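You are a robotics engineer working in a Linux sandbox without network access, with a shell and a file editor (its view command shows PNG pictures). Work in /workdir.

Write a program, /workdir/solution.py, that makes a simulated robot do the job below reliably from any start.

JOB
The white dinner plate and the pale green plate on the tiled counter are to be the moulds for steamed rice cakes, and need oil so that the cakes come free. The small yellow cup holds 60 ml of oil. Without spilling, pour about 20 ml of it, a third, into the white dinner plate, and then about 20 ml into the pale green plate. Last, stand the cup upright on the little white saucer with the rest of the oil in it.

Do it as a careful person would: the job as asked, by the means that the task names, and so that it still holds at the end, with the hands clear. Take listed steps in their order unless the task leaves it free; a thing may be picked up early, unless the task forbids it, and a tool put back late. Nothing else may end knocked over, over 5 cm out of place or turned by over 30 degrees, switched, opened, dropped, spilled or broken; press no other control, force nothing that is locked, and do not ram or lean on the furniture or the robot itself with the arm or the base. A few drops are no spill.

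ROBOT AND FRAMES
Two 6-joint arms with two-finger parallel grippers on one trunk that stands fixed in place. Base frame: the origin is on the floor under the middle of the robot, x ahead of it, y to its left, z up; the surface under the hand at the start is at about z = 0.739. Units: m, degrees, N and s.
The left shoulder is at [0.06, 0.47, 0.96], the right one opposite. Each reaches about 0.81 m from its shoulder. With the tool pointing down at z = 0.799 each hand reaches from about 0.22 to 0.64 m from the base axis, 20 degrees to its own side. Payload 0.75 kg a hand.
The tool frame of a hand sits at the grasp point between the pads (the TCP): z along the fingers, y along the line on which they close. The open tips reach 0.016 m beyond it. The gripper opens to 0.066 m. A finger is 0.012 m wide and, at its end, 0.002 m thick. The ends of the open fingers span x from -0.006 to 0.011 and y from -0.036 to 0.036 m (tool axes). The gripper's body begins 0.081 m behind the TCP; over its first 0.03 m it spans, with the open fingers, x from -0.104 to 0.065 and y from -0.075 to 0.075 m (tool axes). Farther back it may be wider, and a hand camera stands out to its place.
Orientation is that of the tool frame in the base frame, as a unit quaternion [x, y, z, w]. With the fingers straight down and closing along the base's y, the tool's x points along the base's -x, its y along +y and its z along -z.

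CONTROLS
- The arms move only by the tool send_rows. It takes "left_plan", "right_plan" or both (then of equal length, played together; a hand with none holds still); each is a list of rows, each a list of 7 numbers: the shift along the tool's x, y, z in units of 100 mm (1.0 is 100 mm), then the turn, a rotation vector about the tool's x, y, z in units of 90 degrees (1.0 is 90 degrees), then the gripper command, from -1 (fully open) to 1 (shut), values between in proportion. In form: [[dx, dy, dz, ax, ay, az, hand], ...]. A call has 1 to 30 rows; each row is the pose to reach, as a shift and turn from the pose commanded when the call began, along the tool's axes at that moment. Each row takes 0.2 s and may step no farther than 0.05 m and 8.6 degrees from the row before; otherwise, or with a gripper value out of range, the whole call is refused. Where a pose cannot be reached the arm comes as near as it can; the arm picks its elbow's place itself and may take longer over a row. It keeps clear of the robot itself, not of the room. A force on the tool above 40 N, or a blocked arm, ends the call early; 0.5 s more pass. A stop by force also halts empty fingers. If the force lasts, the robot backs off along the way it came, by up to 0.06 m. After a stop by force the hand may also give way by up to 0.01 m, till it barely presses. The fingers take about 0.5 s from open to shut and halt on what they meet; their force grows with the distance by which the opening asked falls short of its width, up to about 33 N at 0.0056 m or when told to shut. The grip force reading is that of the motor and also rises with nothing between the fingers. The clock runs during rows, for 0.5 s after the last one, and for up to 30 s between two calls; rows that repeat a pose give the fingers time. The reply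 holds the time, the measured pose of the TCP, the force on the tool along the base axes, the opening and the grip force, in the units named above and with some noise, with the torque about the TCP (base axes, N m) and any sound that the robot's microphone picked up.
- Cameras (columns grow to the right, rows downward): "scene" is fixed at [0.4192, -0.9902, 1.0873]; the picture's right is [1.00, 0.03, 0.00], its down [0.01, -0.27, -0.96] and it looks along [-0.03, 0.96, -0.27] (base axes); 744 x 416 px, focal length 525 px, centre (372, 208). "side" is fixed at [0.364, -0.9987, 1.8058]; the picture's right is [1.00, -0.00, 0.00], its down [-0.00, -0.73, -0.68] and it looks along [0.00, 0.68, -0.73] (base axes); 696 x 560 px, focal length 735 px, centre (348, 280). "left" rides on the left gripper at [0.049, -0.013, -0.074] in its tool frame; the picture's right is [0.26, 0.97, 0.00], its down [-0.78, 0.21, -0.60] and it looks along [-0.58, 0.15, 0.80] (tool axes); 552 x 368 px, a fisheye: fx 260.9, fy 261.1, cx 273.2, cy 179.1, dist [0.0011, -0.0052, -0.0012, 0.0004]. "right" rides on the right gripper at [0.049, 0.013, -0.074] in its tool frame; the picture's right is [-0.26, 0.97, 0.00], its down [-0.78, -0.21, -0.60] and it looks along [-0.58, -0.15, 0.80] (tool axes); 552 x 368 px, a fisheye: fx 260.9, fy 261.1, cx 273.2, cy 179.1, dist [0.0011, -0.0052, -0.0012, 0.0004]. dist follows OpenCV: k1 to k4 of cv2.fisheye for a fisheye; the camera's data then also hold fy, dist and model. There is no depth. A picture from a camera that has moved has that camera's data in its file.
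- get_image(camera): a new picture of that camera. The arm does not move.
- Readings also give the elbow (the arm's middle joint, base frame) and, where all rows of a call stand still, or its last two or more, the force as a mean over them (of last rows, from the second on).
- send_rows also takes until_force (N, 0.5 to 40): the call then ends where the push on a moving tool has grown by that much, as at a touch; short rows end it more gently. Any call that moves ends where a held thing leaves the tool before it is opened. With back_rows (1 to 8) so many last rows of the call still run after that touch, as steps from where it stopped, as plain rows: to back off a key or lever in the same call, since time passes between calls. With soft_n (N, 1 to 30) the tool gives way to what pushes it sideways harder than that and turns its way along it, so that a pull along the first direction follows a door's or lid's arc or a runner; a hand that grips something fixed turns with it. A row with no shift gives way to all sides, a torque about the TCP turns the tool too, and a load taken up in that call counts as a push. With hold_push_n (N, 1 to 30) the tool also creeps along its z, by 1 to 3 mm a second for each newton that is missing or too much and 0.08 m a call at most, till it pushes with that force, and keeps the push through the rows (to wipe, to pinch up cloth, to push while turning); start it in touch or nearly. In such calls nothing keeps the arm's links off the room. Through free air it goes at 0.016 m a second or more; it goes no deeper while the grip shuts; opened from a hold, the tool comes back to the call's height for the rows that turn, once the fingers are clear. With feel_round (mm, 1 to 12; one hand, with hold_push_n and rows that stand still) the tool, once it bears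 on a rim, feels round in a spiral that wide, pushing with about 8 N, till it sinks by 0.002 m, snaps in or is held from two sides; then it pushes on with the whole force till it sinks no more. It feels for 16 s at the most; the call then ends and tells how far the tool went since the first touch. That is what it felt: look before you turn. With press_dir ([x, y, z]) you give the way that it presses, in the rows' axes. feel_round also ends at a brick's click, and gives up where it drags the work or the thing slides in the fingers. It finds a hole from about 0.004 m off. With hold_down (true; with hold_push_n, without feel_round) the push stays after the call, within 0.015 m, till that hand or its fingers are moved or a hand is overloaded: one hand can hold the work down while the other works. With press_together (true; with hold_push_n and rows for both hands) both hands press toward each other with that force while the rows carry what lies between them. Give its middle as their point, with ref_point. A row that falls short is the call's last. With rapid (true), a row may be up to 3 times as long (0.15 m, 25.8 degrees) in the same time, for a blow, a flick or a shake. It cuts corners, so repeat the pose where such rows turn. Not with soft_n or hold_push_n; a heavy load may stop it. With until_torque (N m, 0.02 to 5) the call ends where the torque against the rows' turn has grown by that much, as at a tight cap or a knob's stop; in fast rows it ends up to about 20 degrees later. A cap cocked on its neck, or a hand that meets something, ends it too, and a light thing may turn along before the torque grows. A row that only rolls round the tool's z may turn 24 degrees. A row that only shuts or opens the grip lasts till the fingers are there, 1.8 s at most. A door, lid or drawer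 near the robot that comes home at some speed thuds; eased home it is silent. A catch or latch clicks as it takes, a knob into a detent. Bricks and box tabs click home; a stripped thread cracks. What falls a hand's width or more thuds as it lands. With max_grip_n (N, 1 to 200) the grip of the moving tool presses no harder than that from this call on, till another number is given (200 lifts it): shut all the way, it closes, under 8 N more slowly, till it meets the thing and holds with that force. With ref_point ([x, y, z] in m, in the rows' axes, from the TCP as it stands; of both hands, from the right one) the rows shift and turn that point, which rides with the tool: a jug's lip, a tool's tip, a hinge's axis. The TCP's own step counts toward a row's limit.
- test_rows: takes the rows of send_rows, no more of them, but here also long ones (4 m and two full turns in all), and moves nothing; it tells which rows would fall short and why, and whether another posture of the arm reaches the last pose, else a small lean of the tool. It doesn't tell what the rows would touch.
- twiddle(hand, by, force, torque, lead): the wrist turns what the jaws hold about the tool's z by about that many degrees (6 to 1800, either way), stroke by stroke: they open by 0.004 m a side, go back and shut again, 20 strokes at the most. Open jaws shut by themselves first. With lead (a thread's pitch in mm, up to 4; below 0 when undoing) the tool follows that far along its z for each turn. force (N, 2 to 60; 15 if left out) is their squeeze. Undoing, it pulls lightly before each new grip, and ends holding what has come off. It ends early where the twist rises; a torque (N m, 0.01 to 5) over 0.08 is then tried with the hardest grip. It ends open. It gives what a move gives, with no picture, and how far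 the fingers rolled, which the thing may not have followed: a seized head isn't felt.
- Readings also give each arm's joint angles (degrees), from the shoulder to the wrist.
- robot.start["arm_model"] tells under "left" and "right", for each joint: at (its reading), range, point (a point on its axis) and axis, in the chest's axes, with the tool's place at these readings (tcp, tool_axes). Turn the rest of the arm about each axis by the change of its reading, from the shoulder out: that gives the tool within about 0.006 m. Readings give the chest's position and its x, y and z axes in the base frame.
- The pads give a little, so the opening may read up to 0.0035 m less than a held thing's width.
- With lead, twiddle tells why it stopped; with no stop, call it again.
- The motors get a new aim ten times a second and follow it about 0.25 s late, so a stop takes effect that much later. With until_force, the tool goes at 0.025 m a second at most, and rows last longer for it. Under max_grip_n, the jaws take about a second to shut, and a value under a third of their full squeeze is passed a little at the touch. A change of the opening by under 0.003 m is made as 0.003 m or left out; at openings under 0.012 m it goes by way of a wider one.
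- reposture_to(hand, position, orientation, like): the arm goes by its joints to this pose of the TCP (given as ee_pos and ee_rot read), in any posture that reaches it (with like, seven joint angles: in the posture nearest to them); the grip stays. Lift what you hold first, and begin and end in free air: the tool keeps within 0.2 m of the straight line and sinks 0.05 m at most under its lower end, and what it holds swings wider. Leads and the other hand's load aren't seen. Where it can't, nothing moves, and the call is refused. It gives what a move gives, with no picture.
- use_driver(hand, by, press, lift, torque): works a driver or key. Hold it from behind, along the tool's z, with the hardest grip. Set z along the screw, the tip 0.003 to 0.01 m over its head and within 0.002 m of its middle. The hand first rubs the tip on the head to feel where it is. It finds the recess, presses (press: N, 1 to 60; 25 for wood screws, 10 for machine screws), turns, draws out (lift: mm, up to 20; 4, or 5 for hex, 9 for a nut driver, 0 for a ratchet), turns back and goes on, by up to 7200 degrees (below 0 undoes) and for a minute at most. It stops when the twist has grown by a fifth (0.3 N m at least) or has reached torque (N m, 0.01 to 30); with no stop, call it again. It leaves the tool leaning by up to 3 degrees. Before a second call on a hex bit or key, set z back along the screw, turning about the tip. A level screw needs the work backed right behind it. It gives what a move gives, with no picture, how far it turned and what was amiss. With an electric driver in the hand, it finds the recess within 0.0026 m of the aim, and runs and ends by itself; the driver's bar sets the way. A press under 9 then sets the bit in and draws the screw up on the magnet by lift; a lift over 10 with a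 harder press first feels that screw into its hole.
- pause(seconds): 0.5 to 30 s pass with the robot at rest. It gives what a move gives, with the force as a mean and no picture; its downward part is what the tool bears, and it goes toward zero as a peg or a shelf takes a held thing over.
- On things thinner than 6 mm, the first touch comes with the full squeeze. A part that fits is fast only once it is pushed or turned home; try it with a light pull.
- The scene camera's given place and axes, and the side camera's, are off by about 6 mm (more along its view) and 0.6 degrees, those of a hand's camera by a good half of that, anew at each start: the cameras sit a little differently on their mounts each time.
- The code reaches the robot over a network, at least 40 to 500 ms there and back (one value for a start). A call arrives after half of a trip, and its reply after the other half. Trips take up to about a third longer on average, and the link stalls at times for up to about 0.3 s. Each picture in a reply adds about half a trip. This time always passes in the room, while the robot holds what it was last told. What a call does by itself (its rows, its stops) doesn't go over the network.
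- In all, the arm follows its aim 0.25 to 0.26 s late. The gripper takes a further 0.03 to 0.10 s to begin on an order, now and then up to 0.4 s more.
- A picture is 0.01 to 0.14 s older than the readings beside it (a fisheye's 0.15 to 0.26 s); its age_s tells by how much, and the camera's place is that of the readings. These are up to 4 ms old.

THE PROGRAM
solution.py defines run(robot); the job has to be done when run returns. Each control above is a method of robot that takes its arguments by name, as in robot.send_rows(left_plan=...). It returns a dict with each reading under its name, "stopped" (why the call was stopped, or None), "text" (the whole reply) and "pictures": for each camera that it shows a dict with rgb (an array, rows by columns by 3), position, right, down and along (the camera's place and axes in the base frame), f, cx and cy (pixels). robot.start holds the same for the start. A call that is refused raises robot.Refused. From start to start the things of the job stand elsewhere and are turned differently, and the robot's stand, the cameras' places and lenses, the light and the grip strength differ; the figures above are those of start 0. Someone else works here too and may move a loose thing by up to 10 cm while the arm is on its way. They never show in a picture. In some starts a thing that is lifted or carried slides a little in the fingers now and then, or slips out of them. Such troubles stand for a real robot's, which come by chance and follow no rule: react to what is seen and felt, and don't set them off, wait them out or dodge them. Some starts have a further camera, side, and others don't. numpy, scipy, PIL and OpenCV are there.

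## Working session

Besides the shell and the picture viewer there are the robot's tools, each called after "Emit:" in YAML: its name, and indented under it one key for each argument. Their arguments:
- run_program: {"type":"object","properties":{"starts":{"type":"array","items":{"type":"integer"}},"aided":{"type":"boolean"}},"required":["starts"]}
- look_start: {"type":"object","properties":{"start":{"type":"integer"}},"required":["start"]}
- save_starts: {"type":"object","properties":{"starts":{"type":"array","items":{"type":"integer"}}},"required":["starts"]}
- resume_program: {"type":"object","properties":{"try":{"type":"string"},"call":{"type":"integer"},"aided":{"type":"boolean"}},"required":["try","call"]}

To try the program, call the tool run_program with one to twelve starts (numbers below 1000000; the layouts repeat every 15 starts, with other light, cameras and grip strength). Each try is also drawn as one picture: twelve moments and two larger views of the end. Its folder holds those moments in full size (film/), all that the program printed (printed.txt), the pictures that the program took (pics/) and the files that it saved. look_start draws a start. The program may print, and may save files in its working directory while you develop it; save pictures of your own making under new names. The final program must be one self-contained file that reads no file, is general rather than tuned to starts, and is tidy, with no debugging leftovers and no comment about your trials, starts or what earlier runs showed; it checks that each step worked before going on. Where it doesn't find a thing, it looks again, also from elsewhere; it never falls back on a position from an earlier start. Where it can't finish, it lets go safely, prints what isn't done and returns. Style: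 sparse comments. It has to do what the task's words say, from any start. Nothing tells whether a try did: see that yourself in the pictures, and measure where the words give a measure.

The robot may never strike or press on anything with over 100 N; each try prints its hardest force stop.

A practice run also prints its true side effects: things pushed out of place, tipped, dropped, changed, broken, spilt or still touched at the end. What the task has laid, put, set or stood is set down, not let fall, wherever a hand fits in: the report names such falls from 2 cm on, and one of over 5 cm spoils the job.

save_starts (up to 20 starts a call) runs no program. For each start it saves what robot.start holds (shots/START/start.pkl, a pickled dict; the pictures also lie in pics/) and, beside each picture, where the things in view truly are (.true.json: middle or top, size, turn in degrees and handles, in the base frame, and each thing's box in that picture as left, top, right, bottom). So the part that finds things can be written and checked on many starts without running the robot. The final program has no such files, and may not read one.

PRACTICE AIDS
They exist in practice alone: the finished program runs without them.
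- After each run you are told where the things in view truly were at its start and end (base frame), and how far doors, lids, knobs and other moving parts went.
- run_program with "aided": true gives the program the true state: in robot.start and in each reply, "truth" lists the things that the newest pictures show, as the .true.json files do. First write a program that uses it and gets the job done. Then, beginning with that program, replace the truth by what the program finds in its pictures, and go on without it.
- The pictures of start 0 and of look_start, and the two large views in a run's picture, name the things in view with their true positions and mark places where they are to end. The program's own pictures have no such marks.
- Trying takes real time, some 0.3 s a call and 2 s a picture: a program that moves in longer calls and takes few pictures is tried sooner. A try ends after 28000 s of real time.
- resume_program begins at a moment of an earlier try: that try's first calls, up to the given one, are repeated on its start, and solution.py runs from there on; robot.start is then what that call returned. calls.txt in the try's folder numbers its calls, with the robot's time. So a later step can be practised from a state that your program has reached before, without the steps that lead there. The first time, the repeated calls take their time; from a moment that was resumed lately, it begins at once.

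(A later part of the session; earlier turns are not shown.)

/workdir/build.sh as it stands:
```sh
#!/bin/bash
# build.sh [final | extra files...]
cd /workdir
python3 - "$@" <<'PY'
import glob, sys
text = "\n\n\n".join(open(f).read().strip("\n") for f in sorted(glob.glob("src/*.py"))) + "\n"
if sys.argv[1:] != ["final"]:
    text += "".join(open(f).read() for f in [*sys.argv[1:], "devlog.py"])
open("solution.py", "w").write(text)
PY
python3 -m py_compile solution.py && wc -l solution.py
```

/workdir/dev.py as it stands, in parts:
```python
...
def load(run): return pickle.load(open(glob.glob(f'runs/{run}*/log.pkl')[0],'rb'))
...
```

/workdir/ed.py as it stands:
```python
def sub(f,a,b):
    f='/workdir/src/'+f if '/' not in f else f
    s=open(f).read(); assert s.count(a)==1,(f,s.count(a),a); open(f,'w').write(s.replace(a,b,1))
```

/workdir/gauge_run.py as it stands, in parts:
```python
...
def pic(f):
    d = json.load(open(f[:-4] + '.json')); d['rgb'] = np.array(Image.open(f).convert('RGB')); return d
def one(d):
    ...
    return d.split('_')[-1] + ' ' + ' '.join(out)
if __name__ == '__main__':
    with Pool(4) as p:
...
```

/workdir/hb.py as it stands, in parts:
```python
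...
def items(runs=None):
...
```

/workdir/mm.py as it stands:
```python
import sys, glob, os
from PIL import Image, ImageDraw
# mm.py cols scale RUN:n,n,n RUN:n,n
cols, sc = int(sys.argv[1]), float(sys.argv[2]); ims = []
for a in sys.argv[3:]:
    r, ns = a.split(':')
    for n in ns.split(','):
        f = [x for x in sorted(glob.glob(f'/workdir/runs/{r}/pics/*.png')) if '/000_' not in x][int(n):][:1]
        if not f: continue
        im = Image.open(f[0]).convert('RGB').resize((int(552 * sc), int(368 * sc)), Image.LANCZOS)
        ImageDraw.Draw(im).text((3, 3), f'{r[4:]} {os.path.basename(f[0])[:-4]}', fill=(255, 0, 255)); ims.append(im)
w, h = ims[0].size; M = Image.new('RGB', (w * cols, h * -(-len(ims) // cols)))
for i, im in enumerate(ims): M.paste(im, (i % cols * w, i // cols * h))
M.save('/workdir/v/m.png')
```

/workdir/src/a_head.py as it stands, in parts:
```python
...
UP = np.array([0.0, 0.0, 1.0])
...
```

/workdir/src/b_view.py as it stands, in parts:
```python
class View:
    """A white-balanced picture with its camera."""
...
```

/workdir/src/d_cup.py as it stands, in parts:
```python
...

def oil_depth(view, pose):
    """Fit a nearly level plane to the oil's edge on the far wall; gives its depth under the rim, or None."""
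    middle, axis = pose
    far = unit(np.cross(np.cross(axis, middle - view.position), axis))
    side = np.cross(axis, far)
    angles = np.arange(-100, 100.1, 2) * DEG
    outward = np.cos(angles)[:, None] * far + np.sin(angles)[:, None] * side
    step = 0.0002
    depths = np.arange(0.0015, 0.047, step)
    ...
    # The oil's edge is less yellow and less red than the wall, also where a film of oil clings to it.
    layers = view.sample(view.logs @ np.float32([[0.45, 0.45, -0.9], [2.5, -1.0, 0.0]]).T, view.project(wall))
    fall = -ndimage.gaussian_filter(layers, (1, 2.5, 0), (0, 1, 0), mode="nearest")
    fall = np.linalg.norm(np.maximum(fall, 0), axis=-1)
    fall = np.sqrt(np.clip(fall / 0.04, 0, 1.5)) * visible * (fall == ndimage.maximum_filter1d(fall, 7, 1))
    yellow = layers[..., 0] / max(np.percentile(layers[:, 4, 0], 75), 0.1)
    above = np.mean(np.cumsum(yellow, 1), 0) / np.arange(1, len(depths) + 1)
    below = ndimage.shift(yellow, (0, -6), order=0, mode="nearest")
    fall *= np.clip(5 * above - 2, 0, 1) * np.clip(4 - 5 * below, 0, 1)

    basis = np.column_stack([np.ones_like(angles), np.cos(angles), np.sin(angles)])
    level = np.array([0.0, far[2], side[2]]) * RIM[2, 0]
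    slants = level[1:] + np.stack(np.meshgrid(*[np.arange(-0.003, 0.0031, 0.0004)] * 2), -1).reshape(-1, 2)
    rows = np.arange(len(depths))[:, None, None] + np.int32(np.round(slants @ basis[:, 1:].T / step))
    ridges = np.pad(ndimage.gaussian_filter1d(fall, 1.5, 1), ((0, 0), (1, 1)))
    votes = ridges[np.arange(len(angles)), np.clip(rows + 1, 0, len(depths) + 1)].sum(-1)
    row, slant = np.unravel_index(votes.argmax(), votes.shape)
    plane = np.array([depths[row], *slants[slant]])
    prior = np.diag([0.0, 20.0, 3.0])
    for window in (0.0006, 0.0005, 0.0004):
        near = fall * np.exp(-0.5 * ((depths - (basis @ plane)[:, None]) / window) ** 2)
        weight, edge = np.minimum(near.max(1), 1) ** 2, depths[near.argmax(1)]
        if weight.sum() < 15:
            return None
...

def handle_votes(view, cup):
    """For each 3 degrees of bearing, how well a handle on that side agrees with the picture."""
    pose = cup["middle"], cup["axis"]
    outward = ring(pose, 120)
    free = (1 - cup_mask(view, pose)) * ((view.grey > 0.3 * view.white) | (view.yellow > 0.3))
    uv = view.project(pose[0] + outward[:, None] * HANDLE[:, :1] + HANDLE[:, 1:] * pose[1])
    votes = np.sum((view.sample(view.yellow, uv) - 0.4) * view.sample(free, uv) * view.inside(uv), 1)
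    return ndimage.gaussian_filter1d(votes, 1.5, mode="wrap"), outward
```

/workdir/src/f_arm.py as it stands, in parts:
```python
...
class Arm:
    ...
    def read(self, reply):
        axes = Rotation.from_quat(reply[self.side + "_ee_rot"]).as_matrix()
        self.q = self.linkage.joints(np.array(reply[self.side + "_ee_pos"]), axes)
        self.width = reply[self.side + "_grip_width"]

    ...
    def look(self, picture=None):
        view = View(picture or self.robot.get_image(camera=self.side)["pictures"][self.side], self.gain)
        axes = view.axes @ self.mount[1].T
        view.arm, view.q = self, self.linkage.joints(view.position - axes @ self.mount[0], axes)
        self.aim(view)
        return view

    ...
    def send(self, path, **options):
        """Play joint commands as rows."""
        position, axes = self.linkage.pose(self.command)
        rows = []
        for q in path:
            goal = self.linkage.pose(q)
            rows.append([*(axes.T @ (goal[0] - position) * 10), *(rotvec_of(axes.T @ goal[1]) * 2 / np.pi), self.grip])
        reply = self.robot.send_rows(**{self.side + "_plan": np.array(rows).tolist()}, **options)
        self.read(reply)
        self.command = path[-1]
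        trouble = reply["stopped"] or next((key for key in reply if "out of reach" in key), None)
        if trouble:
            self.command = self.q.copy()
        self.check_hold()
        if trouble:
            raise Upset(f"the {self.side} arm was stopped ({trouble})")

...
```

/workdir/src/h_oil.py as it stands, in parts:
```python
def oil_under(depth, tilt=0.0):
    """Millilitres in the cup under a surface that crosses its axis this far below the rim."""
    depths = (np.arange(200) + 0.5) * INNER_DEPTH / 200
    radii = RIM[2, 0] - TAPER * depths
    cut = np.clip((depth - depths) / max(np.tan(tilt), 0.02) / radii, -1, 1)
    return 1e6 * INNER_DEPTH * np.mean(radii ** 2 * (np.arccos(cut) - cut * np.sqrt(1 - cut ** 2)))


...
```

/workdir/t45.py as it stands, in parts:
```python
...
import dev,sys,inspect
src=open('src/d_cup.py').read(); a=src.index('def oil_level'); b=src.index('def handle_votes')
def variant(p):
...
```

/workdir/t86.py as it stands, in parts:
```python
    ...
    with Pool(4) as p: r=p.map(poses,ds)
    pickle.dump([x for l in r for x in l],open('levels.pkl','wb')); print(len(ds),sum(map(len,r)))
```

```bash
cd /workdir && cat > t87.py <<'E'
"""compare gauge variants on the cached poses"""
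from gauge_run import *
import pickle, re
src=open('src/d_cup.py').read()
body=src[src.index('def oil_depth'):src.index('def handle_votes')]
line="    fall *= np.clip(5 * above - 2, 0, 1) * np.clip(4 - 5 * below, 0, 1)\n"
assert line in body
variants={'old':line,
 'a':line+"    fall *= np.clip(ndimage.shift(yellow, (0, 7), order=0, mode='nearest') / 0.3 - 0.8, 0, 1)\n",
 'b':line+"    fall *= np.clip(ndimage.shift(ndimage.minimum_filter1d(ndimage.uniform_filter(yellow, 5), 11, 1), (0, 12), order=0, mode='nearest') / 0.25 - 0.8, 0, 1)\n",
}
fs={}
for k,l in variants.items():
    exec(body.replace(line,l).replace('def oil_depth','def g'),globals()); fs[k]=g
def run1(x):
    f,gain,axes,position,middle=x
    v=View(pic(f),gain); v.axes,v.position=axes,position
    return [ (lambda d: oil_under(d) if d else np.nan)(g(v,(middle,UP))) for g in fs.values()]
if __name__=='__main__':
    L=pickle.load(open('levels.pkl','rb'))
    with Pool(2) as p: r=np.array(p.map(run1,L,20))
    pickle.dump(r,open('levels_r.pkl','wb'))
    print('none',np.isnan(r).sum(0))
    for x,row in zip(L,r):
        if np.isnan(row).any()!=np.isnan(row).all() or np.ptp(row)>1.5: print(x[0][14:],row.round(1))
E
time python3 t87.py | head -100
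```

```text
none [103 140 113]
019_start61/pics/142_left.png [16.5  nan 16.8]
019_start63/pics/019_right.png [53.6 61.7 61.7]
019_start69/pics/042_right.png [40.4  nan 40.6]
020_start61/pics/063_left.png [37.7 42.5 42.5]
020_start63/pics/076_left.png [19.5  nan 19.4]
021_start15/pics/111_right.png [53.8 60.2 53.9]
021_start15/pics/136_right.png [56.5 61.5 61.4]
021_start25/pics/020_left.png [53.1 61.4 61.4]
021_start31/pics/227_right.png [52.4 56.8  nan]
021_start61/pics/056_right.png [55.7 58.8 55.9]
021_start63/pics/337_left.png [49.3 61.2 61.2]
021_start67/pics/020_right.png [54.4 60.2 60.2]
022_start12/pics/101_left.png [18.9  nan 19.1]
022_start12/pics/102_left.png [18.8 20.9 19.5]
022_start15/pics/083_left.png [13.2  nan  nan]
022_start15/pics/084_left.png [13.5  nan  nan]
022_start5/pics/070_left.png [41.3 48.7 48.7]
022_start5/pics/076_left.png [34. nan nan]
022_start6/pics/064_right.png [57.8 59.8 59.8]
023_start0/pics/165_left.png [19.7  nan 20.1]
023_start11/pics/126_left.png [15.   nan 15.7]
023_start11/pics/127_left.png [15.7  nan 15.8]
024_start11/pics/269_right.png [54.9 58.8 55.1]
024_start12/pics/065_left.png [54.1 61.5 61.5]
024_start12/pics/143_right.png [ nan 52.6 52.7]
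024_start12/pics/229_left.png [53.  62.2 62.2]
024_start12/pics/332_right.png [51.1  nan  nan]
024_start14/pics/075_right.png [ nan  nan 54.3]
024_start14/pics/174_right.png [55.8 59.4 59.4]
024_start14/pics/224_right.png [53.3  nan 53.2]
024_start14/pics/306_left.png [58.2 60.2 60.1]
024_start14/pics/322_right.png [50.5 58.9 50.4]
025_start76/pics/097_left.png [18.8  nan 19.1]
025_start77/pics/088_right.png [37.7 40.7 40.7]
025_start84/pics/021_right.png [57.9 59.4 58. ]
025_start84/pics/022_right.png [57.9 59.4 59.4]
026_start82/pics/323_right.png [26.7  nan  nan]
027_start87/pics/140_left.png [25.4  nan  nan]
027_start87/pics/141_left.png [26.1  nan 26.2]
027_start87/pics/151_left.png [25.1  nan 25.4]
027_start87/pics/152_left.png [25.2  nan 25.3]
027_start87/pics/161_left.png [20.9  nan 21.6]
027_start87/pics/162_left.png [20.9  nan 21.4]
027_start89/pics/152_left.png [18.2  nan 18.3]
027_start89/pics/153_left.png [18.4  nan 18.5]
027_start93/pics/104_left.png [35.4 37.8 37.8]
027_start97/pics/026_right.png [54.1 62.  61.9]
027_start97/pics/140_left.png [21.8  nan 22.2]
027_start97/pics/141_left.png [21.6  nan  nan]
029_start116/pics/206_left.png [15.6 17.1 16.3]
029_start119/pics/137_left.png [18.7  nan 19.6]
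029_start120/pics/154_left.png [14.8  nan 15.5]
029_start120/pics/155_left.png [14.7  nan 15.2]
029_start120/pics/165_left.png [13.1  nan  nan]
029_start120/pics/166_left.png [13.1  nan 13.7]
032_start116/pics/106_left.png [19.1  nan 19.3]
032_start15/pics/108_left.png [22.1 23.8 22.7]
032_start26/pics/151_left.png [14.4  nan  nan]
032_start63/pics/127_left.png [35.6 39.8 39.8]
032_start63/pics/199_left.png [20.   nan 20.1]
032_start94/pics/074_right.png [57.2 60.  57.2]
032_start97/pics/081_left.png [37.8 41.2 41.2]
032_start97/pics/102_left.png [18.6  nan 18.9]
032_start97/pics/103_left.png [18.6  nan 18.9]
033_start63/pics/136_left.png [18.9  nan 19.3]
033_start63/pics/137_left.png [19.2  nan 19.5]
035_start127/pics/138_left.png [40.7 44.1 41.1]
035_start128/pics/116_left.png [14.7 21.5 21.6]
035_start128/pics/117_left.png [14.7 21.4 21.3]
035_start128/pics/118_left.png [14.6 21.3 21.2]
035_start129/pics/021_right.png [57.4 59.4 59.3]
035_start133/pics/112_left.png [24.7  nan  nan]
035_start133/pics/113_left.png [24.5  nan  nan]
035_start133/pics/123_left.png [19.2 20.8 19.7]
035_start133/pics/124_left.png [19.  20.7 19.3]
real	3m57.251s
user	6m31.948s
sys	1m11.926s
```

```bash
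cd /workdir && cat > t88.py <<'E'
"""compare gauge variants on the cached poses"""
from gauge_run import *
import pickle, re
src=open('src/d_cup.py').read()
body=src[src.index('def oil_depth'):src.index('def handle_votes')]
line="    ridges = np.pad(ndimage.gaussian_filter1d(fall, 1.5, 1), ((0, 0), (1, 1)))\n"
assert line in body
def var(floor,top,size=11):
    return (f"    dull = ndimage.minimum_filter1d(ndimage.uniform_filter(yellow, 5), {size}, 1, origin={size//2})\n"
    f"    dull = ndimage.shift(dull, (0, 7), order=0, mode='nearest')\n"
    f"    ridges = np.pad(ndimage.gaussian_filter1d(fall * np.clip(dull / {top}, {floor}, 1), 1.5, 1), ((0, 0), (1, 1)))\n")
variants={'c':var(.2,.6),'d':var(.3,.5),'e':var(.1,.45)}
fs={}
for k,l in variants.items():
    exec(body.replace(line,l).replace('def oil_depth','def g'),globals()); fs[k]=g
def run1(x):
    f,gain,axes,position,middle=x
    v=View(pic(f),gain); v.axes,v.position=axes,position
    return [ (lambda d: oil_under(d) if d else np.nan)(g(v,(middle,UP))) for g in fs.values()]
if __name__=='__main__':
    L=pickle.load(open('levels.pkl','rb'))
    with Pool(2) as p: r=np.array(p.map(run1,L,20))
    r=np.column_stack([pickle.load(open('levels_r.pkl','rb'))[:,0],r])
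    pickle.dump(r,open('levels_r2.pkl','wb'))
    print('none',np.isnan(r).sum(0))
    for x,row in zip(L,r):
        if np.isnan(row).any()!=np.isnan(row).all() or np.ptp(row)>1.0: print(x[0][14:],row.round(1))
E
time python3 t88.py | head -100
```

```text
none [103 103 103 103]
019_start63/pics/019_right.png [53.6 61.7 61.7 61.7]
020_start61/pics/063_left.png [37.7 42.5 42.5 42.5]
021_start15/pics/136_right.png [56.5 61.5 61.5 61.5]
021_start25/pics/020_left.png [53.1 61.4 61.4 61.4]
021_start63/pics/337_left.png [49.3 61.2 61.2 49.1]
021_start67/pics/020_right.png [54.4 60.2 60.2 60.2]
022_start12/pics/105_left.png [19.  20.1 19.  19. ]
022_start5/pics/070_left.png [41.3 48.7 48.7 41.3]
022_start6/pics/064_right.png [57.8 59.8 59.8 59.8]
024_start12/pics/065_left.png [54.1 61.5 61.5 61.5]
024_start12/pics/229_left.png [53.  62.2 62.2 62.2]
024_start14/pics/306_left.png [58.2 60.1 60.1 60.1]
024_start14/pics/322_right.png [50.5 58.9 50.5 50.5]
024_start7/pics/038_right.png [58.8 59.9 59.9 59.9]
025_start77/pics/088_right.png [37.7 40.7 40.7 37.7]
025_start84/pics/022_right.png [57.9 59.3 59.3 57.9]
027_start92/pics/075_right.png [58.5 59.9 58.5 58.5]
027_start93/pics/104_left.png [35.4 37.8 37.8 37.8]
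027_start97/pics/026_right.png [54.1 61.9 61.9 61.9]
028_start104/pics/078_right.png [37.6 38.7 38.2 38.2]
028_start107/pics/110_left.png [38.6 39.6 38.9 38.9]
028_start99/pics/021_right.png [58.4 59.5 58.4 58.4]
028_start99/pics/146_left.png [40.4 41.9 41.9 41.9]
028_start99/pics/147_left.png [40.6 41.8 41.8 41.8]
032_start26/pics/143_left.png [21.3 22.3 22.3 22.3]
032_start63/pics/127_left.png [35.6 39.8 39.8 35.6]
032_start97/pics/081_left.png [37.8 41.2 41.2 37.8]
032_start97/pics/082_left.png [38.1 39.3 38.1 38.1]
035_start127/pics/039_right.png [56.8 58.  58.  58. ]
035_start127/pics/083_right.png [57.2 58.3 58.3 58.3]
035_start128/pics/116_left.png [14.7 21.5 21.5 21.5]
035_start128/pics/117_left.png [14.7 21.3 21.3 21.3]
035_start128/pics/118_left.png [14.6 21.2 21.2 21.2]
035_start129/pics/021_right.png [57.4 59.2 59.2 59.2]
035_start129/pics/056_right.png [57.6 58.9 58.9 57.6]
real	3m48.132s
user	6m22.341s
sys	1m7.050s
```

```bash
cd /workdir && python3 - <<'E'
import pickle, numpy as np
L=pickle.load(open('levels.pkl','rb')); r=pickle.load(open('levels_r2.pkl','rb'))
for i,(x,row) in enumerate(zip(L,r)):
    if abs(row[0]-row[1])>1.8:
        run=x[0].split('/')[3]
        nb=[f"{r[j,0]:.0f}" if j!=i else f"[{row[0]:.0f}>{row[1]:.0f}]" for j in range(max(i-3,0),i+4) if L[j][0].split('/')[3]==run]
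        print(x[0][14:],' '.join(nb))
E
```

```text
019_start63/pics/019_right.png 60 59 [54>62] 54 53 52
020_start61/pics/063_left.png 38 nan 39 [38>43] nan 39 39
021_start15/pics/136_right.png 59 59 59 [57>62] nan 57 57
021_start25/pics/020_left.png 59 59 59 [53>61] 58 58 58
021_start63/pics/337_left.png 58 58 58 [49>61] nan 51 51
021_start67/pics/020_right.png 59 59 59 [54>60]
022_start5/pics/070_left.png 39 40 39 [41>49] 34 39 36
022_start6/pics/064_right.png 59 59 61 [58>60] 58 59 58
024_start12/pics/065_left.png 59 59 59 [54>62] 58 58 58
024_start12/pics/229_left.png 55 58 58 [53>62] 60 52 55
024_start14/pics/306_left.png 56 59 61 [58>60] 50 59 59
024_start14/pics/322_right.png 59 61 58 [50>59] 59 59 59
025_start77/pics/088_right.png 58 41 41 [38>41] 42 41 41
027_start93/pics/104_left.png 39 39 39 [35>38] 19 19 20
027_start97/pics/026_right.png 59 59 58 [54>62] 54 59 57
032_start63/pics/127_left.png 39 39 39 [36>40] 35 39 55
032_start97/pics/081_left.png 40 41 38 [38>41] 38 41 19
035_start128/pics/116_left.png 40 40 40 [15>22] 15 15 22
035_start128/pics/117_left.png 40 40 15 [15>21] 15 22
035_start128/pics/118_left.png 40 15 15 [15>21] 22
035_start129/pics/021_right.png 59 [57>59] 60 58 58
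```

```bash
cd /workdir && python3 - <<'E'
from ed import sub
sub('d_cup.py','''    ridges = np.pad(ndimage.gaussian_filter1d(fall, 1.5, 1), ((0, 0), (1, 1)))
''','''    # A glint on the oil makes an edge too, but one with no yellow wall right above it.
    walled = ndimage.minimum_filter1d(ndimage.uniform_filter(yellow, 5), 11, 1, origin=5)
    walled = np.clip(2 * ndimage.shift(walled, (0, 7), order=0, mode="nearest"), 0.3, 1)
    ridges = np.pad(ndimage.gaussian_filter1d(fall * walled, 1.5, 1), ((0, 0), (1, 1)))
''')
E
./build.sh final && python3 -m pyflakes solution.py; python3 - <<'E'
import sys; sys.path.insert(0,'/workdir')
from gauge_run import *
print(one('/workdir/runs/035_start128'))
E
awk 'length>122' solution.py | wc -l; cp solution.py final_037.py; cp -r src src_old10
```

```text
1434 solution.py
start128 r59 r58 r59 r59 r58 r39 r39 r40 l40 l40 l40 l40 l40 l22 l21 l21 l22
0
python3.13: No module named pyflakes
```

Emit:
run_program:
  starts: [135,136,137,138,139,140,141,142,143,144,145,146]

```text
start 135: the program ran to its end; ended at 280 s after 174 calls; force stops 0; side effects: none; picture: runs/037_start135/film.png
truly, at the start (base frame, m): small cup middle [0.337, -0.14, 0.767], turned 101.0 degrees; dinner plate middle [0.422, -0.357, 0.749], turned 127.0 degrees; cake plate middle [0.422, 0.204, 0.75], turned -81.0 degrees; dipping saucer middle [0.608, -0.127, 0.75], turned -36.0 degrees; steel dipper middle [0.752, -0.188, 1.262], turned 0.0 degrees; hand towel middle [0.762, -0.281, 1.187], its own corners [[0.739, -0.235, 1.139], [0.756, -0.346, 1.051], [0.766, -0.278, 1.367], [0.781, -0.236, 1.13]], 19% lying open
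truly, at the end (base frame, m): small cup middle [0.622, -0.126, 0.777], turned -23.0 degrees; dinner plate middle [0.422, -0.357, 0.749], turned 127.0 degrees; cake plate middle [0.422, 0.204, 0.75], turned -81.0 degrees; dipping saucer middle [0.609, -0.127, 0.75], turned -36.0 degrees; rice bowl middle [0.562, 0.425, 0.765], turned -60.0 degrees; bag of garlic middle [0.689, 0.272, 1.16], turned -90.0 degrees; infrared hob dial middle [0.41, 0.649, 0.769], turned to 0.0 degrees (shut 0.0, open 180.0); seasoning tub middle [0.62, 0.395, 1.331], turned -90.0 degrees; glass pot lid middle [0.695, 0.478, 0.843], turned -90.0 degrees; dish rag middle [0.692, -0.372, 0.763], its own corners [[0.717, -0.283, 0.742], [0.711, -0.419, 0.742], [0.731, -0.432, 0.844], [0.581, -0.3, 0.743]], 43% lying open; small steel pot middle [0.695, 0.478, 0.78], turned -55.0 degrees; plastic colander middle [0.666, 0.17, 0.774], turned -90.0 degrees; tub lid middle [0.62, 0.395, 1.371], turned -90.0 degrees; hand towel middle [0.762, -0.281, 1.187], its own corners [[0.739, -0.235, 1.139], [0.756, -0.346, 1.051], [0.766, -0.278, 1.367], [0.781, -0.236, 1.13]], 19% lying open; kitchen tap spout middle [0.686, -0.66, 0.976], turned to 0.0 degrees (shut -45.0, open 25.0); steel dipper middle [0.752, -0.188, 1.262], turned 0.0 degrees
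truly, parts that move: kitchen tap spout turns from -45 (shut) to 25 (open) degrees: 0 at the start, 0 to 0 on the way, 0 at the end; infrared hob dial turns from 0 (shut) to 180 (open) degrees: 0 at the start, 0 to 0 on the way, 0 at the end; kitchen tap lever turns from 0 (shut) to 50 (open) degrees: 0 at the start, 0 to 0 on the way, 0 at the end

start 136: the program ran to its end; ended at 265 s after 168 calls; force stops 0; side effects: none; picture: runs/037_start136/film.png
truly, at the start (base frame, m): small cup middle [0.367, -0.011, 0.767], turned 139.0 degrees; dinner plate middle [0.442, -0.218, 0.749], turned 15.0 degrees; cake plate middle [0.423, 0.245, 0.75], turned -64.0 degrees; dipping saucer middle [0.507, 0.002, 0.75], turned -48.0 degrees; bag of garlic middle [0.689, 0.372, 1.16], turned -90.0 degrees; plastic colander middle [0.666, 0.27, 0.774], turned -90.0 degrees; steel dipper middle [0.752, -0.088, 1.262], turned 0.0 degrees
truly, at the end (base frame, m): small cup middle [0.518, 0.002, 0.776], turned -11.0 degrees; dinner plate middle [0.442, -0.218, 0.749], turned 14.0 degrees; cake plate middle [0.423, 0.245, 0.75], turned -64.0 degrees; dipping saucer middle [0.509, 0.002, 0.75], turned -49.0 degrees; bag of garlic middle [0.689, 0.372, 1.16], turned -90.0 degrees; rice bowl middle [0.562, 0.525, 0.765], turned -60.0 degrees; kitchen tap spout middle [0.686, -0.56, 0.976], turned to 0.0 degrees (shut -45.0, open 25.0); plastic colander middle [0.666, 0.27, 0.774], turned -90.0 degrees; seasoning tub middle [0.62, 0.495, 1.331], turned -90.0 degrees; round serving tray middle [0.77, -0.477, 0.99], turned -90.0 degrees; dish rag middle [0.692, -0.271, 0.763], its own corners [[0.717, -0.183, 0.742], [0.711, -0.319, 0.742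], [0.732, -0.331, 0.844], [0.581, -0.2, 0.743]], 43% lying open; kitchen tap lever middle [0.679, -0.527, 0.788], turned to 0.0 degrees (shut 0.0, open 50.0); glass pot lid middle [0.695, 0.578, 0.843], turned -90.0 degrees; hand towel middle [0.766, 0.185, 1.158], its own corners [[0.751, 0.25, 1.059], [0.764, 0.118, 1.107], [0.775, 0.128, 1.069], [0.785, 0.246, 1.107]], 17% lying open
truly, parts that move: kitchen tap spout turns from -45 (shut) to 25 (open) degrees: 0 at the start, 0 to 0 on the way, 0 at the end; kitchen tap lever turns from 0 (shut) to 50 (open) degrees: 0 at the start, 0 to 0 on the way, 0 at the end

start 137: the program ran to its end; ended at 320 s after 205 calls; force stops 0; side effects: none; picture: runs/037_start137/film.png
truly, at the start (base frame, m): small cup middle [0.353, 0.077, 0.767], turned 161.0 degrees; dinner plate middle [0.409, -0.139, 0.749], turned -173.0 degrees; cake plate middle [0.393, 0.28, 0.75], turned -117.0 degrees; dipping saucer middle [0.613, 0.052, 0.75], turned 10.0 degrees; bag of garlic middle [0.689, 0.422, 1.16], turned -90.0 degrees; plastic colander middle [0.666, 0.32, 0.774], turned -90.0 degrees; hand towel middle [0.766, 0.235, 1.158], its own corners [[0.751, 0.299, 1.059], [0.764, 0.167, 1.107], [0.775, 0.178, 1.069], [0.785, 0.295, 1.107]], 17% lying open; steel dipper middle [0.752, -0.038, 1.262], turned 0.0 degrees; dish rag middle [0.692, -0.222, 0.763], its own corners [[0.717, -0.133, 0.742], [0.711, -0.269, 0.742], [0.732, -0.282, 0.844], [0.581, -0.15, 0.743]], 43% lying open
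truly, at the end (base frame, m): small cup middle [0.626, 0.051, 0.776], turned 21.0 degrees; dinner plate middle [0.409, -0.139, 0.749], turned -173.0 degrees; cake plate middle [0.393, 0.28, 0.75], turned -117.0 degrees; dipping saucer middle [0.616, 0.053, 0.75], turned 8.0 degrees; bag of garlic middle [0.689, 0.422, 1.16], turned -90.0 degrees; kitchen tap spout middle [0.686, -0.51, 0.976], turned to 0.0 degrees (shut -45.0, open 25.0); plastic colander middle [0.666, 0.32, 0.774], turned -90.0 degrees; rice bowl middle [0.562, 0.575, 0.765], turned -60.0 degrees; kitchen tap lever middle [0.679, -0.477, 0.788], turned to 0.0 degrees (shut 0.0, open 50.0); round serving tray middle [0.77, -0.427, 0.99], turned -90.0 degrees; hand towel middle [0.766, 0.235, 1.158], its own corners [[0.751, 0.299, 1.059], [0.764, 0.167, 1.107], [0.775, 0.178, 1.069], [0.785, 0.295, 1.107]], 17% lying open; dish rag middle [0.692, -0.222, 0.763], its own corners [[0.717, -0.133, 0.742], [0.711, -0.269, 0.742], [0.732, -0.282, 0.844], [0.581, -0.15, 0.743]], 43% lying open
truly, parts that move: kitchen tap spout turns from -45 (shut) to 25 (open) degrees: 0 at the start, 0 to 0 on the way, 0 at the end; kitchen tap lever turns from 0 (shut) to 50 (open) degrees: 0 at the start, 0 to 0 on the way, 0 at the end

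start 138: the program ran to its end; ended at 380 s after 196 calls; force stops 0; side effects: yellow cup tipped; spilled 16 ml or g; something was spilt; picture: runs/037_start138/film.png
truly, at the start (base frame, m): small cup middle [0.398, 0.016, 0.767], turned -11.0 degrees; dinner plate middle [0.448, -0.342, 0.749], turned 66.0 degrees; cake plate middle [0.451, 0.213, 0.75], turned 9.0 degrees; dipping saucer middle [0.621, -0.14, 0.75], turned -78.0 degrees; bag of garlic middle [0.689, 0.272, 1.16], turned -90.0 degrees; plastic colander middle [0.666, 0.17, 0.774], turned -90.0 degrees; steel dipper middle [0.752, -0.188, 1.262], turned 0.0 degrees
truly, at the end (base frame, m): small cup middle [0.443, 0.093, 0.757], turned 25.0 degrees; dinner plate middle [0.448, -0.342, 0.749], turned 66.0 degrees; cake plate middle [0.451, 0.213, 0.75], turned 9.0 degrees; dipping saucer middle [0.621, -0.14, 0.75], turned -78.0 degrees; rice bowl middle [0.562, 0.425, 0.765], turned -60.0 degrees; bag of garlic middle [0.689, 0.272, 1.16], turned -90.0 degrees; infrared hob dial middle [0.41, 0.649, 0.769], turned to 0.0 degrees (shut 0.0, open 180.0); glass pot lid middle [0.695, 0.478, 0.843], turned -90.0 degrees; seasoning tub middle [0.62, 0.395, 1.331], turned -90.0 degrees; dish rag middle [0.692, -0.372, 0.763], its own corners [[0.717, -0.283, 0.742], [0.711, -0.419, 0.742], [0.731, -0.432, 0.844], [0.581, -0.3, 0.743]], 43% lying open; small steel pot middle [0.695, 0.478, 0.78], turned -55.0 degrees; plastic colander middle [0.666, 0.17, 0.774], turned -90.0 degrees; hand towel middle [0.762, -0.281, 1.187], its own corners [[0.739, -0.235, 1.139], [0.756, -0.346, 1.051], [0.766, -0.278, 1.367], [0.781, -0.236, 1.13]], 19% lying open; kitchen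 tap spout middle [0.686, -0.66, 0.976], turned to 0.0 degrees (shut -45.0, open 25.0); tub lid middle [0.62, 0.395, 1.371], turned -90.0 degrees; steel dipper middle [0.752, -0.188, 1.262], turned 0.0 degrees
truly, parts that move: kitchen tap spout turns from -45 (shut) to 25 (open) degrees: 0 at the start, 0 to 0 on the way, 0 at the end; infrared hob dial turns from 0 (shut) to 180 (open) degrees: 0 at the start, 0 to 0 on the way, 0 at the end; kitchen tap lever turns from 0 (shut) to 50 (open) degrees: 0 at the start, 0 to 0 on the way, 0 at the end
Not done: the cup on the saucer. Reason: the cup is not to be seen standing upright.

start 139: the program ran to its end; ended at 409 s after 211 calls; force stops 0; side effects: none; picture: runs/037_start139/film.png
truly, at the start (base frame, m): small cup middle [0.368, 0.082, 0.767], turned 162.0 degrees; dinner plate middle [0.408, -0.206, 0.749], turned -171.0 degrees; cake plate middle [0.418, 0.266, 0.75], turned 27.0 degrees; dipping saucer middle [0.515, 0.011, 0.75], turned 16.0 degrees; bag of garlic middle [0.689, 0.372, 1.16], turned -90.0 degrees; plastic colander middle [0.666, 0.27, 0.774], turned -90.0 degrees; steel dipper middle [0.752, -0.088, 1.262], turned 0.0 degrees; hand towel middle [0.766, 0.185, 1.158], its own corners [[0.751, 0.25, 1.059], [0.764, 0.118, 1.107], [0.775, 0.128, 1.069], [0.785, 0.246, 1.107]], 17% lying open; rice bowl middle [0.562, 0.525, 0.765], turned -60.0 degrees
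truly, at the end (base frame, m): small cup middle [0.529, 0.011, 0.775], turned 13.0 degrees; dinner plate middle [0.408, -0.206, 0.749], turned -171.0 degrees; cake plate middle [0.418, 0.266, 0.75], turned 27.0 degrees; dipping saucer middle [0.52, 0.009, 0.75], turned 14.0 degrees; bag of garlic middle [0.689, 0.372, 1.16], turned -90.0 degrees; rice bowl middle [0.562, 0.525, 0.765], turned -60.0 degrees; kitchen tap spout middle [0.686, -0.56, 0.976], turned to 0.0 degrees (shut -45.0, open 25.0); plastic colander middle [0.666, 0.27, 0.774], turned -90.0 degrees; seasoning tub middle [0.62, 0.495, 1.331], turned -90.0 degrees; round serving tray middle [0.77, -0.477, 0.99], turned -90.0 degrees; kitchen tap lever middle [0.679, -0.527, 0.788], turned to 0.0 degrees (shut 0.0, open 50.0); dish rag middle [0.692, -0.271, 0.763], its own corners [[0.717, -0.183, 0.742], [0.711, -0.319, 0.742], [0.732, -0.331, 0.844], [0.581, -0.2, 0.743]], 43% lying open; glass pot lid middle [0.695, 0.578, 0.843], turned -90.0 degrees; hand towel middle [0.766, 0.185, 1.158], its own corners [[0.751, 0.25, 1.059], [0.764, 0.118, 1.107], [0.775, 0.128, 1.069], [0.785, 0.246, 1.107]], 17% lying open
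truly, parts that move: kitchen tap spout turns from -45 (shut) to 25 (open) degrees: 0 at the start, 0 to 0 on the way, 0 at the end; kitchen tap lever turns from 0 (shut) to 50 (open) degrees: 0 at the start, 0 to 0 on the way, 0 at the end

start 140: the program ran to its end; ended at 252 s after 173 calls; force stops 0; side effects: none; picture: runs/037_start140/film.png
truly, at the start (base frame, m): small cup middle [0.365, 0.067, 0.767], turned 130.0 degrees; dinner plate middle [0.399, -0.181, 0.749], turned -173.0 degrees; cake plate middle [0.403, 0.278, 0.75], turned -52.0 degrees; dipping saucer middle [0.522, 0.066, 0.75], turned -73.0 degrees; dish rag middle [0.692, -0.222, 0.763], its own corners [[0.717, -0.133, 0.742], [0.711, -0.269, 0.742], [0.732, -0.282, 0.844], [0.581, -0.15, 0.743]], 43% lying open; bag of garlic middle [0.689, 0.422, 1.16], turned -90.0 degrees; plastic colander middle [0.666, 0.32, 0.774], turned -90.0 degrees; steel dipper middle [0.752, -0.038, 1.262], turned 0.0 degrees; hand towel middle [0.766, 0.235, 1.158], its own corners [[0.751, 0.299, 1.059], [0.764, 0.167, 1.107], [0.775, 0.178, 1.069], [0.785, 0.295, 1.107]], 17% lying open; hand towel middle [0.762, -0.131, 1.187], its own corners [[0.739, -0.085, 1.139], [0.756, -0.196, 1.051], [0.766, -0.128, 1.367], [0.782, -0.086, 1.13]], 19% lying open
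truly, at the end (base frame, m): small cup middle [0.536, 0.068, 0.775], turned 13.0 degrees; dinner plate middle [0.399, -0.181, 0.749], turned -173.0 degrees; cake plate middle [0.403, 0.278, 0.75], turned -52.0 degrees; dipping saucer middle [0.526, 0.066, 0.75], turned -76.0 degrees; bag of garlic middle [0.689, 0.422, 1.16], turned -90.0 degrees; kitchen tap spout middle [0.686, -0.51, 0.976], turned to 0.0 degrees (shut -45.0, open 25.0); plastic colander middle [0.666, 0.32, 0.774], turned -90.0 degrees; rice bowl middle [0.562, 0.575, 0.765], turned -60.0 degrees; kitchen tap lever middle [0.679, -0.477, 0.788], turned to 0.0 degrees (shut 0.0, open 50.0); round serving tray middle [0.77, -0.427, 0.99], turned -90.0 degrees; hand towel middle [0.766, 0.235, 1.158], its own corners [[0.751, 0.299, 1.059], [0.764, 0.167, 1.107], [0.775, 0.178, 1.069], [0.785, 0.295, 1.107]], 17% lying open; dish rag middle [0.692, -0.222, 0.763], its own corners [[0.717, -0.133, 0.742], [0.711, -0.269, 0.742], [0.732, -0.282, 0.844], [0.581, -0.15, 0.743]], 43% lying open
truly, parts that move: kitchen tap spout turns from -45 (shut) to 25 (open) degrees: 0 at the start, 0 to 0 on the way, 0 at the end; kitchen tap lever turns from 0 (shut) to 50 (open) degrees: 0 at the start, 0 to 0 on the way, 0 at the end

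start 141: the program ran to its end; ended at 79 s after 51 calls; force stops 0; side effects: yellow cup tipped; spilled 58 ml or g; something was spilt; picture: runs/037_start141/film.png
truly, at the start (base frame, m): small cup middle [0.534, 0.099, 0.767], turned 161.0 degrees; dinner plate middle [0.488, -0.203, 0.749], turned 131.0 degrees; cake plate middle [0.41, 0.287, 0.75], turned 84.0 degrees; dipping saucer middle [0.666, 0.119, 0.75], turned 168.0 degrees; bag of garlic middle [0.739, 0.422, 1.16], turned -90.0 degrees; plastic colander middle [0.716, 0.32, 0.774], turned -90.0 degrees
truly, at the end (base frame, m): small cup middle [0.524, 0.093, 0.757], turned -120.0 degrees; dinner plate middle [0.488, -0.203, 0.749], turned 131.0 degrees; cake plate middle [0.41, 0.287, 0.75], turned 84.0 degrees; dipping saucer middle [0.666, 0.119, 0.75], turned 168.0 degrees; bag of garlic middle [0.739, 0.422, 1.16], turned -90.0 degrees; kitchen tap spout middle [0.736, -0.51, 0.976], turned to 0.0 degrees (shut -45.0, open 25.0); rice bowl middle [0.612, 0.575, 0.765], turned -60.0 degrees; plastic colander middle [0.716, 0.32, 0.774], turned -90.0 degrees; kitchen tap lever middle [0.729, -0.477, 0.788], turned to 0.0 degrees (shut 0.0, open 50.0); round serving tray middle [0.82, -0.427, 0.99], turned -90.0 degrees
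truly, parts that move: kitchen tap spout turns from -45 (shut) to 25 (open) degrees: 0 at the start, 0 to 0 on the way, 0 at the end; kitchen tap lever turns from 0 (shut) to 50 (open) degrees: 0 at the start, 0 to 0 on the way, 0 at the end
Not done: oil in the dinner plate, oil in the green plate, the cup on the saucer. Reason: the cup is not to be seen standing upright.

start 142: the program ran to its end; ended at 287 s after 171 calls; force stops 0; side effects: none; picture: runs/037_start142/film.png
truly, at the start (base frame, m): small cup middle [0.418, -0.025, 0.767], turned 64.0 degrees; dinner plate middle [0.436, -0.226, 0.749], turned 153.0 degrees; cake plate middle [0.435, 0.277, 0.75], turned -160.0 degrees; dipping saucer middle [0.538, 0.0, 0.75], turned -36.0 degrees; bag of garlic middle [0.689, 0.372, 1.16], turned -90.0 degrees; steel dipper middle [0.752, -0.088, 1.262], turned 0.0 degrees
truly, at the end (base frame, m): small cup middle [0.541, 0.013, 0.777], turned 92.0 degrees; dinner plate middle [0.436, -0.226, 0.749], turned 153.0 degrees; cake plate middle [0.435, 0.277, 0.75], turned -160.0 degrees; dipping saucer middle [0.539, 0.002, 0.75], turned -36.0 degrees; bag of garlic middle [0.689, 0.372, 1.16], turned -90.0 degrees; rice bowl middle [0.562, 0.525, 0.765], turned -60.0 degrees; kitchen tap spout middle [0.686, -0.56, 0.976], turned to 0.0 degrees (shut -45.0, open 25.0); plastic colander middle [0.666, 0.27, 0.774], turned -90.0 degrees; round serving tray middle [0.77, -0.477, 0.99], turned -90.0 degrees; kitchen tap lever middle [0.679, -0.527, 0.788], turned to 0.0 degrees (shut 0.0, open 50.0); dish rag middle [0.692, -0.271, 0.763], its own corners [[0.717, -0.183, 0.742], [0.711, -0.319, 0.742], [0.732, -0.331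, 0.844], [0.581, -0.2, 0.743]], 43% lying open; glass pot lid middle [0.695, 0.578, 0.843], turned -90.0 degrees
truly, parts that move: kitchen tap spout turns from -45 (shut) to 25 (open) degrees: 0 at the start, 0 to 0 on the way, 0 at the end; kitchen tap lever turns from 0 (shut) to 50 (open) degrees: 0 at the start, 0 to 0 on the way, 0 at the end

start 143: the program ran to its end; ended at 289 s after 171 calls; force stops 0; side effects: none; picture: runs/037_start143/film.png
truly, at the start (base frame, m): small cup middle [0.409, -0.042, 0.767], turned 118.0 degrees; dinner plate middle [0.423, -0.271, 0.749], turned 59.0 degrees; cake plate middle [0.367, 0.127, 0.75], turned 82.0 degrees; dipping saucer middle [0.58, -0.016, 0.75], turned -153.0 degrees; dish rag middle [0.692, -0.272, 0.763], its own corners [[0.717, -0.183, 0.742], [0.711, -0.319, 0.742], [0.731, -0.332, 0.844], [0.581, -0.2, 0.743]], 43% lying open; steel dipper middle [0.752, -0.088, 1.262], turned 0.0 degrees; hand towel middle [0.762, -0.181, 1.187], its own corners [[0.739, -0.135, 1.139], [0.756, -0.246, 1.051], [0.766, -0.178, 1.367], [0.782, -0.136, 1.13]], 19% lying open; plastic colander middle [0.666, 0.27, 0.774], turned -90.0 degrees
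truly, at the end (base frame, m): small cup middle [0.592, -0.02, 0.775], turned -15.0 degrees; dinner plate middle [0.423, -0.271, 0.749], turned 59.0 degrees; cake plate middle [0.367, 0.124, 0.75], turned 83.0 degrees; dipping saucer middle [0.582, -0.018, 0.75], turned -149.0 degrees; bag of garlic middle [0.689, 0.372, 1.16], turned -90.0 degrees; rice bowl middle [0.562, 0.525, 0.765], turned -60.0 degrees; kitchen tap spout middle [0.686, -0.56, 0.976], turned to 0.0 degrees (shut -45.0, open 25.0); plastic colander middle [0.666, 0.27, 0.774], turned -90.0 degrees; kitchen tap lever middle [0.679, -0.527, 0.788], turned to 0.0 degrees (shut 0.0, open 50.0); round serving tray middle [0.77, -0.477, 0.99], turned -90.0 degrees; dish rag middle [0.692, -0.272, 0.763], its own corners [[0.717, -0.183, 0.742], [0.711, -0.319, 0.742], [0.731, -0.332, 0.844], [0.581, -0.2, 0.743]], 43% lying open; glass pot lid middle [0.695, 0.578, 0.843], turned -90.0 degrees; hand towel middle [0.766, 0.185, 1.158], its own corners [[0.751, 0.249, 1.059], [0.764, 0.117, 1.107], [0.775, 0.128, 1.069], [0.785, 0.245, 1.107]], 17% lying open
truly, parts that move: kitchen tap spout turns from -45 (shut) to 25 (open) degrees: 0 at the start, 0 to 0 on the way, 0 at the end; kitchen tap lever turns from 0 (shut) to 50 (open) degrees: 0 at the start, 0 to 0 on the way, 0 at the end

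start 144: the program ran to its end; ended at 454 s after 247 calls; force stops 0; side effects: none; picture: runs/037_start144/film.png
truly, at the start (base frame, m): small cup middle [0.399, 0.073, 0.767], turned 34.0 degrees; dinner plate middle [0.44, -0.159, 0.749], turned 37.0 degrees; cake plate middle [0.368, 0.36, 0.75], turned -82.0 degrees; dipping saucer middle [0.588, 0.137, 0.75], turned 83.0 degrees; bag of garlic middle [0.689, 0.422, 1.16], turned -90.0 degrees; plastic colander middle [0.666, 0.32, 0.774], turned -90.0 degrees; steel dipper middle [0.752, -0.038, 1.262], turned 0.0 degrees; rice bowl middle [0.562, 0.575, 0.765], turned -60.0 degrees; hand towel middle [0.766, 0.235, 1.158], its own corners [[0.751, 0.299, 1.059], [0.764, 0.167, 1.107], [0.775, 0.178, 1.069], [0.785, 0.295, 1.107]], 17% lying open
truly, at the end (base frame, m): small cup middle [0.602, 0.138, 0.777], turned 23.0 degrees; dinner plate middle [0.44, -0.159, 0.749], turned 37.0 degrees; cake plate middle [0.368, 0.36, 0.75], turned -82.0 degrees; dipping saucer middle [0.589, 0.137, 0.75], turned 82.0 degrees; bag of garlic middle [0.689, 0.422, 1.16], turned -90.0 degrees; kitchen tap spout middle [0.686, -0.51, 0.976], turned to 0.0 degrees (shut -45.0, open 25.0); plastic colander middle [0.666, 0.32, 0.774], turned -90.0 degrees; rice bowl middle [0.562, 0.575, 0.765], turned -60.0 degrees; kitchen tap lever middle [0.679, -0.477, 0.788], turned to 0.0 degrees (shut 0.0, open 50.0); round serving tray middle [0.77, -0.427, 0.99], turned -90.0 degrees; hand towel middle [0.766, 0.235, 1.158], its own corners [[0.751, 0.299, 1.059], [0.764, 0.167, 1.107], [0.775, 0.178, 1.069], [0.785, 0.295, 1.107]], 17% lying open; dish rag middle [0.692, -0.222, 0.763],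 its own corners [[0.717, -0.133, 0.742], [0.711, -0.269, 0.742], [0.732, -0.282, 0.844], [0.581, -0.15, 0.743]], 43% lying open
truly, parts that move: kitchen tap spout turns from -45 (shut) to 25 (open) degrees: 0 at the start, 0 to 0 on the way, 0 at the end; kitchen tap lever turns from 0 (shut) to 50 (open) degrees: 0 at the start, 0 to 0 on the way, 0 at the end; infrared hob dial turns from 0 (shut) to 180 (open) degrees: 0 at the start, 0 to 0 on the way, 0 at the end

start 145: the program ran to its end; ended at 419 s after 231 calls; force stops 0; side effects: none; picture: runs/037_start145/film.png
truly, at the start (base frame, m): small cup middle [0.418, 0.035, 0.767], turned -17.0 degrees; dinner plate middle [0.407, -0.204, 0.749], turned -26.0 degrees; cake plate middle [0.418, 0.261, 0.75], turned 167.0 degrees; dipping saucer middle [0.587, 0.091, 0.75], turned 84.0 degrees
truly, at the end (base frame, m): small cup middle [0.602, 0.092, 0.777], turned 22.0 degrees; dinner plate middle [0.407, -0.204, 0.749], turned -26.0 degrees; cake plate middle [0.418, 0.261, 0.75], turned 167.0 degrees; dipping saucer middle [0.588, 0.091, 0.75], turned 84.0 degrees; bag of garlic middle [0.689, 0.422, 1.16], turned -90.0 degrees; kitchen tap spout middle [0.686, -0.51, 0.976], turned to 0.0 degrees (shut -45.0, open 25.0); plastic colander middle [0.666, 0.32, 0.774], turned -90.0 degrees; rice bowl middle [0.562, 0.575, 0.765], turned -60.0 degrees; kitchen tap lever middle [0.679, -0.477, 0.788], turned to 0.0 degrees (shut 0.0, open 50.0); round serving tray middle [0.77, -0.427, 0.99], turned -90.0 degrees; hand towel middle [0.766, 0.235, 1.158], its own corners [[0.751, 0.299, 1.059], [0.764, 0.167, 1.107], [0.775, 0.178, 1.069], [0.785, 0.295,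 1.107]], 17% lying open; dish rag middle [0.692, -0.222, 0.763], its own corners [[0.717, -0.133, 0.742], [0.711, -0.269, 0.742], [0.732, -0.282, 0.844], [0.581, -0.15, 0.743]], 43% lying open
truly, parts that move: kitchen tap spout turns from -45 (shut) to 25 (open) degrees: 0 at the start, 0 to 0 on the way, 0 at the end; kitchen tap lever turns from 0 (shut) to 50 (open) degrees: 0 at the start, 0 to 0 on the way, 0 at the end

start 146: the program ran to its end; ended at 309 s after 186 calls; force stops 0; side effects: none; picture: runs/037_start146/film.png
truly, at the start (base frame, m): small cup middle [0.446, -0.022, 0.767], turned -98.0 degrees; dinner plate middle [0.421, -0.263, 0.749], turned 77.0 degrees; cake plate middle [0.393, 0.226, 0.75], turned 143.0 degrees; dipping saucer middle [0.612, -0.154, 0.75], turned 91.0 degrees; steel dipper middle [0.752, -0.138, 1.262], turned 0.0 degrees; plastic colander middle [0.666, 0.22, 0.774], turned -90.0 degrees; dish rag middle [0.692, -0.322, 0.763], its own corners [[0.717, -0.233, 0.742], [0.711, -0.369, 0.742], [0.731, -0.382, 0.844], [0.581, -0.25, 0.743]], 43% lying open; hand towel middle [0.762, -0.231, 1.187], its own corners [[0.739, -0.185, 1.139], [0.756, -0.296, 1.051], [0.766, -0.228, 1.367], [0.781, -0.186, 1.13]], 19% lying open; bag of garlic middle [0.689, 0.322, 1.16], turned -90.0 degrees
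truly, at the end (base frame, m): small cup middle [0.624, -0.154, 0.777], turned -23.0 degrees; dinner plate middle [0.421, -0.263, 0.749], turned 77.0 degrees; cake plate middle [0.393, 0.226, 0.75], turned 143.0 degrees; dipping saucer middle [0.615, -0.154, 0.75], turned 91.0 degrees; bag of garlic middle [0.689, 0.322, 1.16], turned -90.0 degrees; rice bowl middle [0.562, 0.475, 0.765], turned -60.0 degrees; seasoning tub middle [0.62, 0.445, 1.331], turned -90.0 degrees; kitchen tap spout middle [0.686, -0.61, 0.976], turned to 0.0 degrees (shut -45.0, open 25.0); plastic colander middle [0.666, 0.22, 0.774], turned -90.0 degrees; glass pot lid middle [0.695, 0.528, 0.843], turned -90.0 degrees; dish rag middle [0.692, -0.322, 0.763], its own corners [[0.717, -0.233, 0.742], [0.711, -0.369, 0.742], [0.731, -0.382, 0.844], [0.581, -0.25, 0.743]], 43% lying open; infrared hob dial middle [0.41, 0.699, 0.769], turned to 0.0 degrees (shut 0.0, open 180.0); round serving tray middle [0.77, -0.527, 0.99], turned -90.0 degrees; tub lid middle [0.62, 0.445, 1.371], turned -90.0 degrees; hand towel middle [0.762, -0.231, 1.187], its own corners [[0.739, -0.185, 1.139], [0.756, -0.296, 1.051], [0.766, -0.228, 1.367], [0.781, -0.186, 1.13]], 19% lying open; kitchen tap lever middle [0.679, -0.577, 0.788], turned to 0.0 degrees (shut 0.0, open 50.0)
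truly, parts that move: kitchen tap spout turns from -45 (shut) to 25 (open) degrees: 0 at the start, 0 to 0 on the way, 0 at the end; kitchen tap lever turns from 0 (shut) to 50 (open) degrees: 0 at the start, 0 to 0 on the way, 0 at the end; infrared hob dial turns from 0 (shut) to 180 (open) degrees: 0 at the start, 0 to 0 on the way, 0 at the end
```

```bash
cd /workdir; ls runs/037_start141/pics | grep png | tr '\n' ' '; echo; cat runs/037_start141/calls.txt | tr '\n' ';' | sed 's/send_rows/r/g; s/get_image/IMG/g' | cut -c1-1200; echo; ls runs/037_start138/pics | grep png | tr '\n' ' '; python3 mm.py 4 0.75 037_start141:2,3,4,5,6,7,8,9
```

```text
000_left.png 000_right.png 000_scene.png 000_side.png 004_right.png 005_left.png 008_left.png 010_left.png 012_left.png 016_left.png 024_left.png 025_right.png 036_left.png 038_right.png 041_left.png 043_right.png 046_left.png 048_right.png 051_left.png 053_right.png 056_left.png 058_right.png 061_left.png 063_right.png 
1 5.1 s r;2 8.5 s r;3 8.6 s IMG;4 9.3 s IMG;5 12.8 s r;6 12.9 s IMG;7 14.8 s r;8 14.9 s IMG;9 16.5 s r;10 16.6 s IMG;11 18.9 s r;12 20.4 s pause;13 20.6 s IMG;14 22.7 s r;15 24.5 s r;16 26.9 s r;17 28.2 s r;18 30.0 s r;19 30.1 s IMG;20 30.4 s IMG;21 33.1 s r;22 34.3 s r;23 36.2 s r;24 37.4 s r;25 38.6 s r;26 40.0 s r;27 42.0 s r;28 43.7 s r;29 43.8 s IMG;30 46.9 s r;31 47.0 s IMG;32 50.0 s r;33 50.1 s IMG;34 53.2 s r;35 53.3 s IMG;36 56.4 s r;37 56.4 s IMG;38 59.5 s r;39 59.6 s IMG;40 62.7 s r;41 62.8 s IMG;42 65.9 s r;43 66.0 s IMG;44 69.0 s r;45 69.1 s IMG;46 72.2 s r;47 72.2 s IMG;48 75.3 s r;49 75.4 s IMG;50 78.5 s r;51 78.6 s IMG;

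000_left.png 000_right.png 000_scene.png 000_side.png 004_right.png 005_left.png 008_right.png 011_right.png 014_right.png 021_right.png 022_right.png 023_right.png 049_right.png 051_right.png 053_right.png 056_right.png 058_right.png 067_right.png 077_right.png 078_right.png 079_left.png 084_right.png 086_right.png 089_right.png 100_right.png 114_left.png 117_left.png 120_left.png 126_left.png 127_left.png 128_left.png 134_left.png 136_left.png 138_left.png 143_left.png 151_left.png 152_left.png 154_left.png 162_left.png 163_left.png 164_right.png 168_left.png 170_left.png 173_left.png 176_left.png 189_right.png 192_right.png 195_right.png 201_right.png 207_right.png 214_right.png 216_right.png 218_right.png 220_right.png 223_right.png 225_right.png 227_right.png 229_right.png 231_right.png 234_right.png 236_right.png 
```

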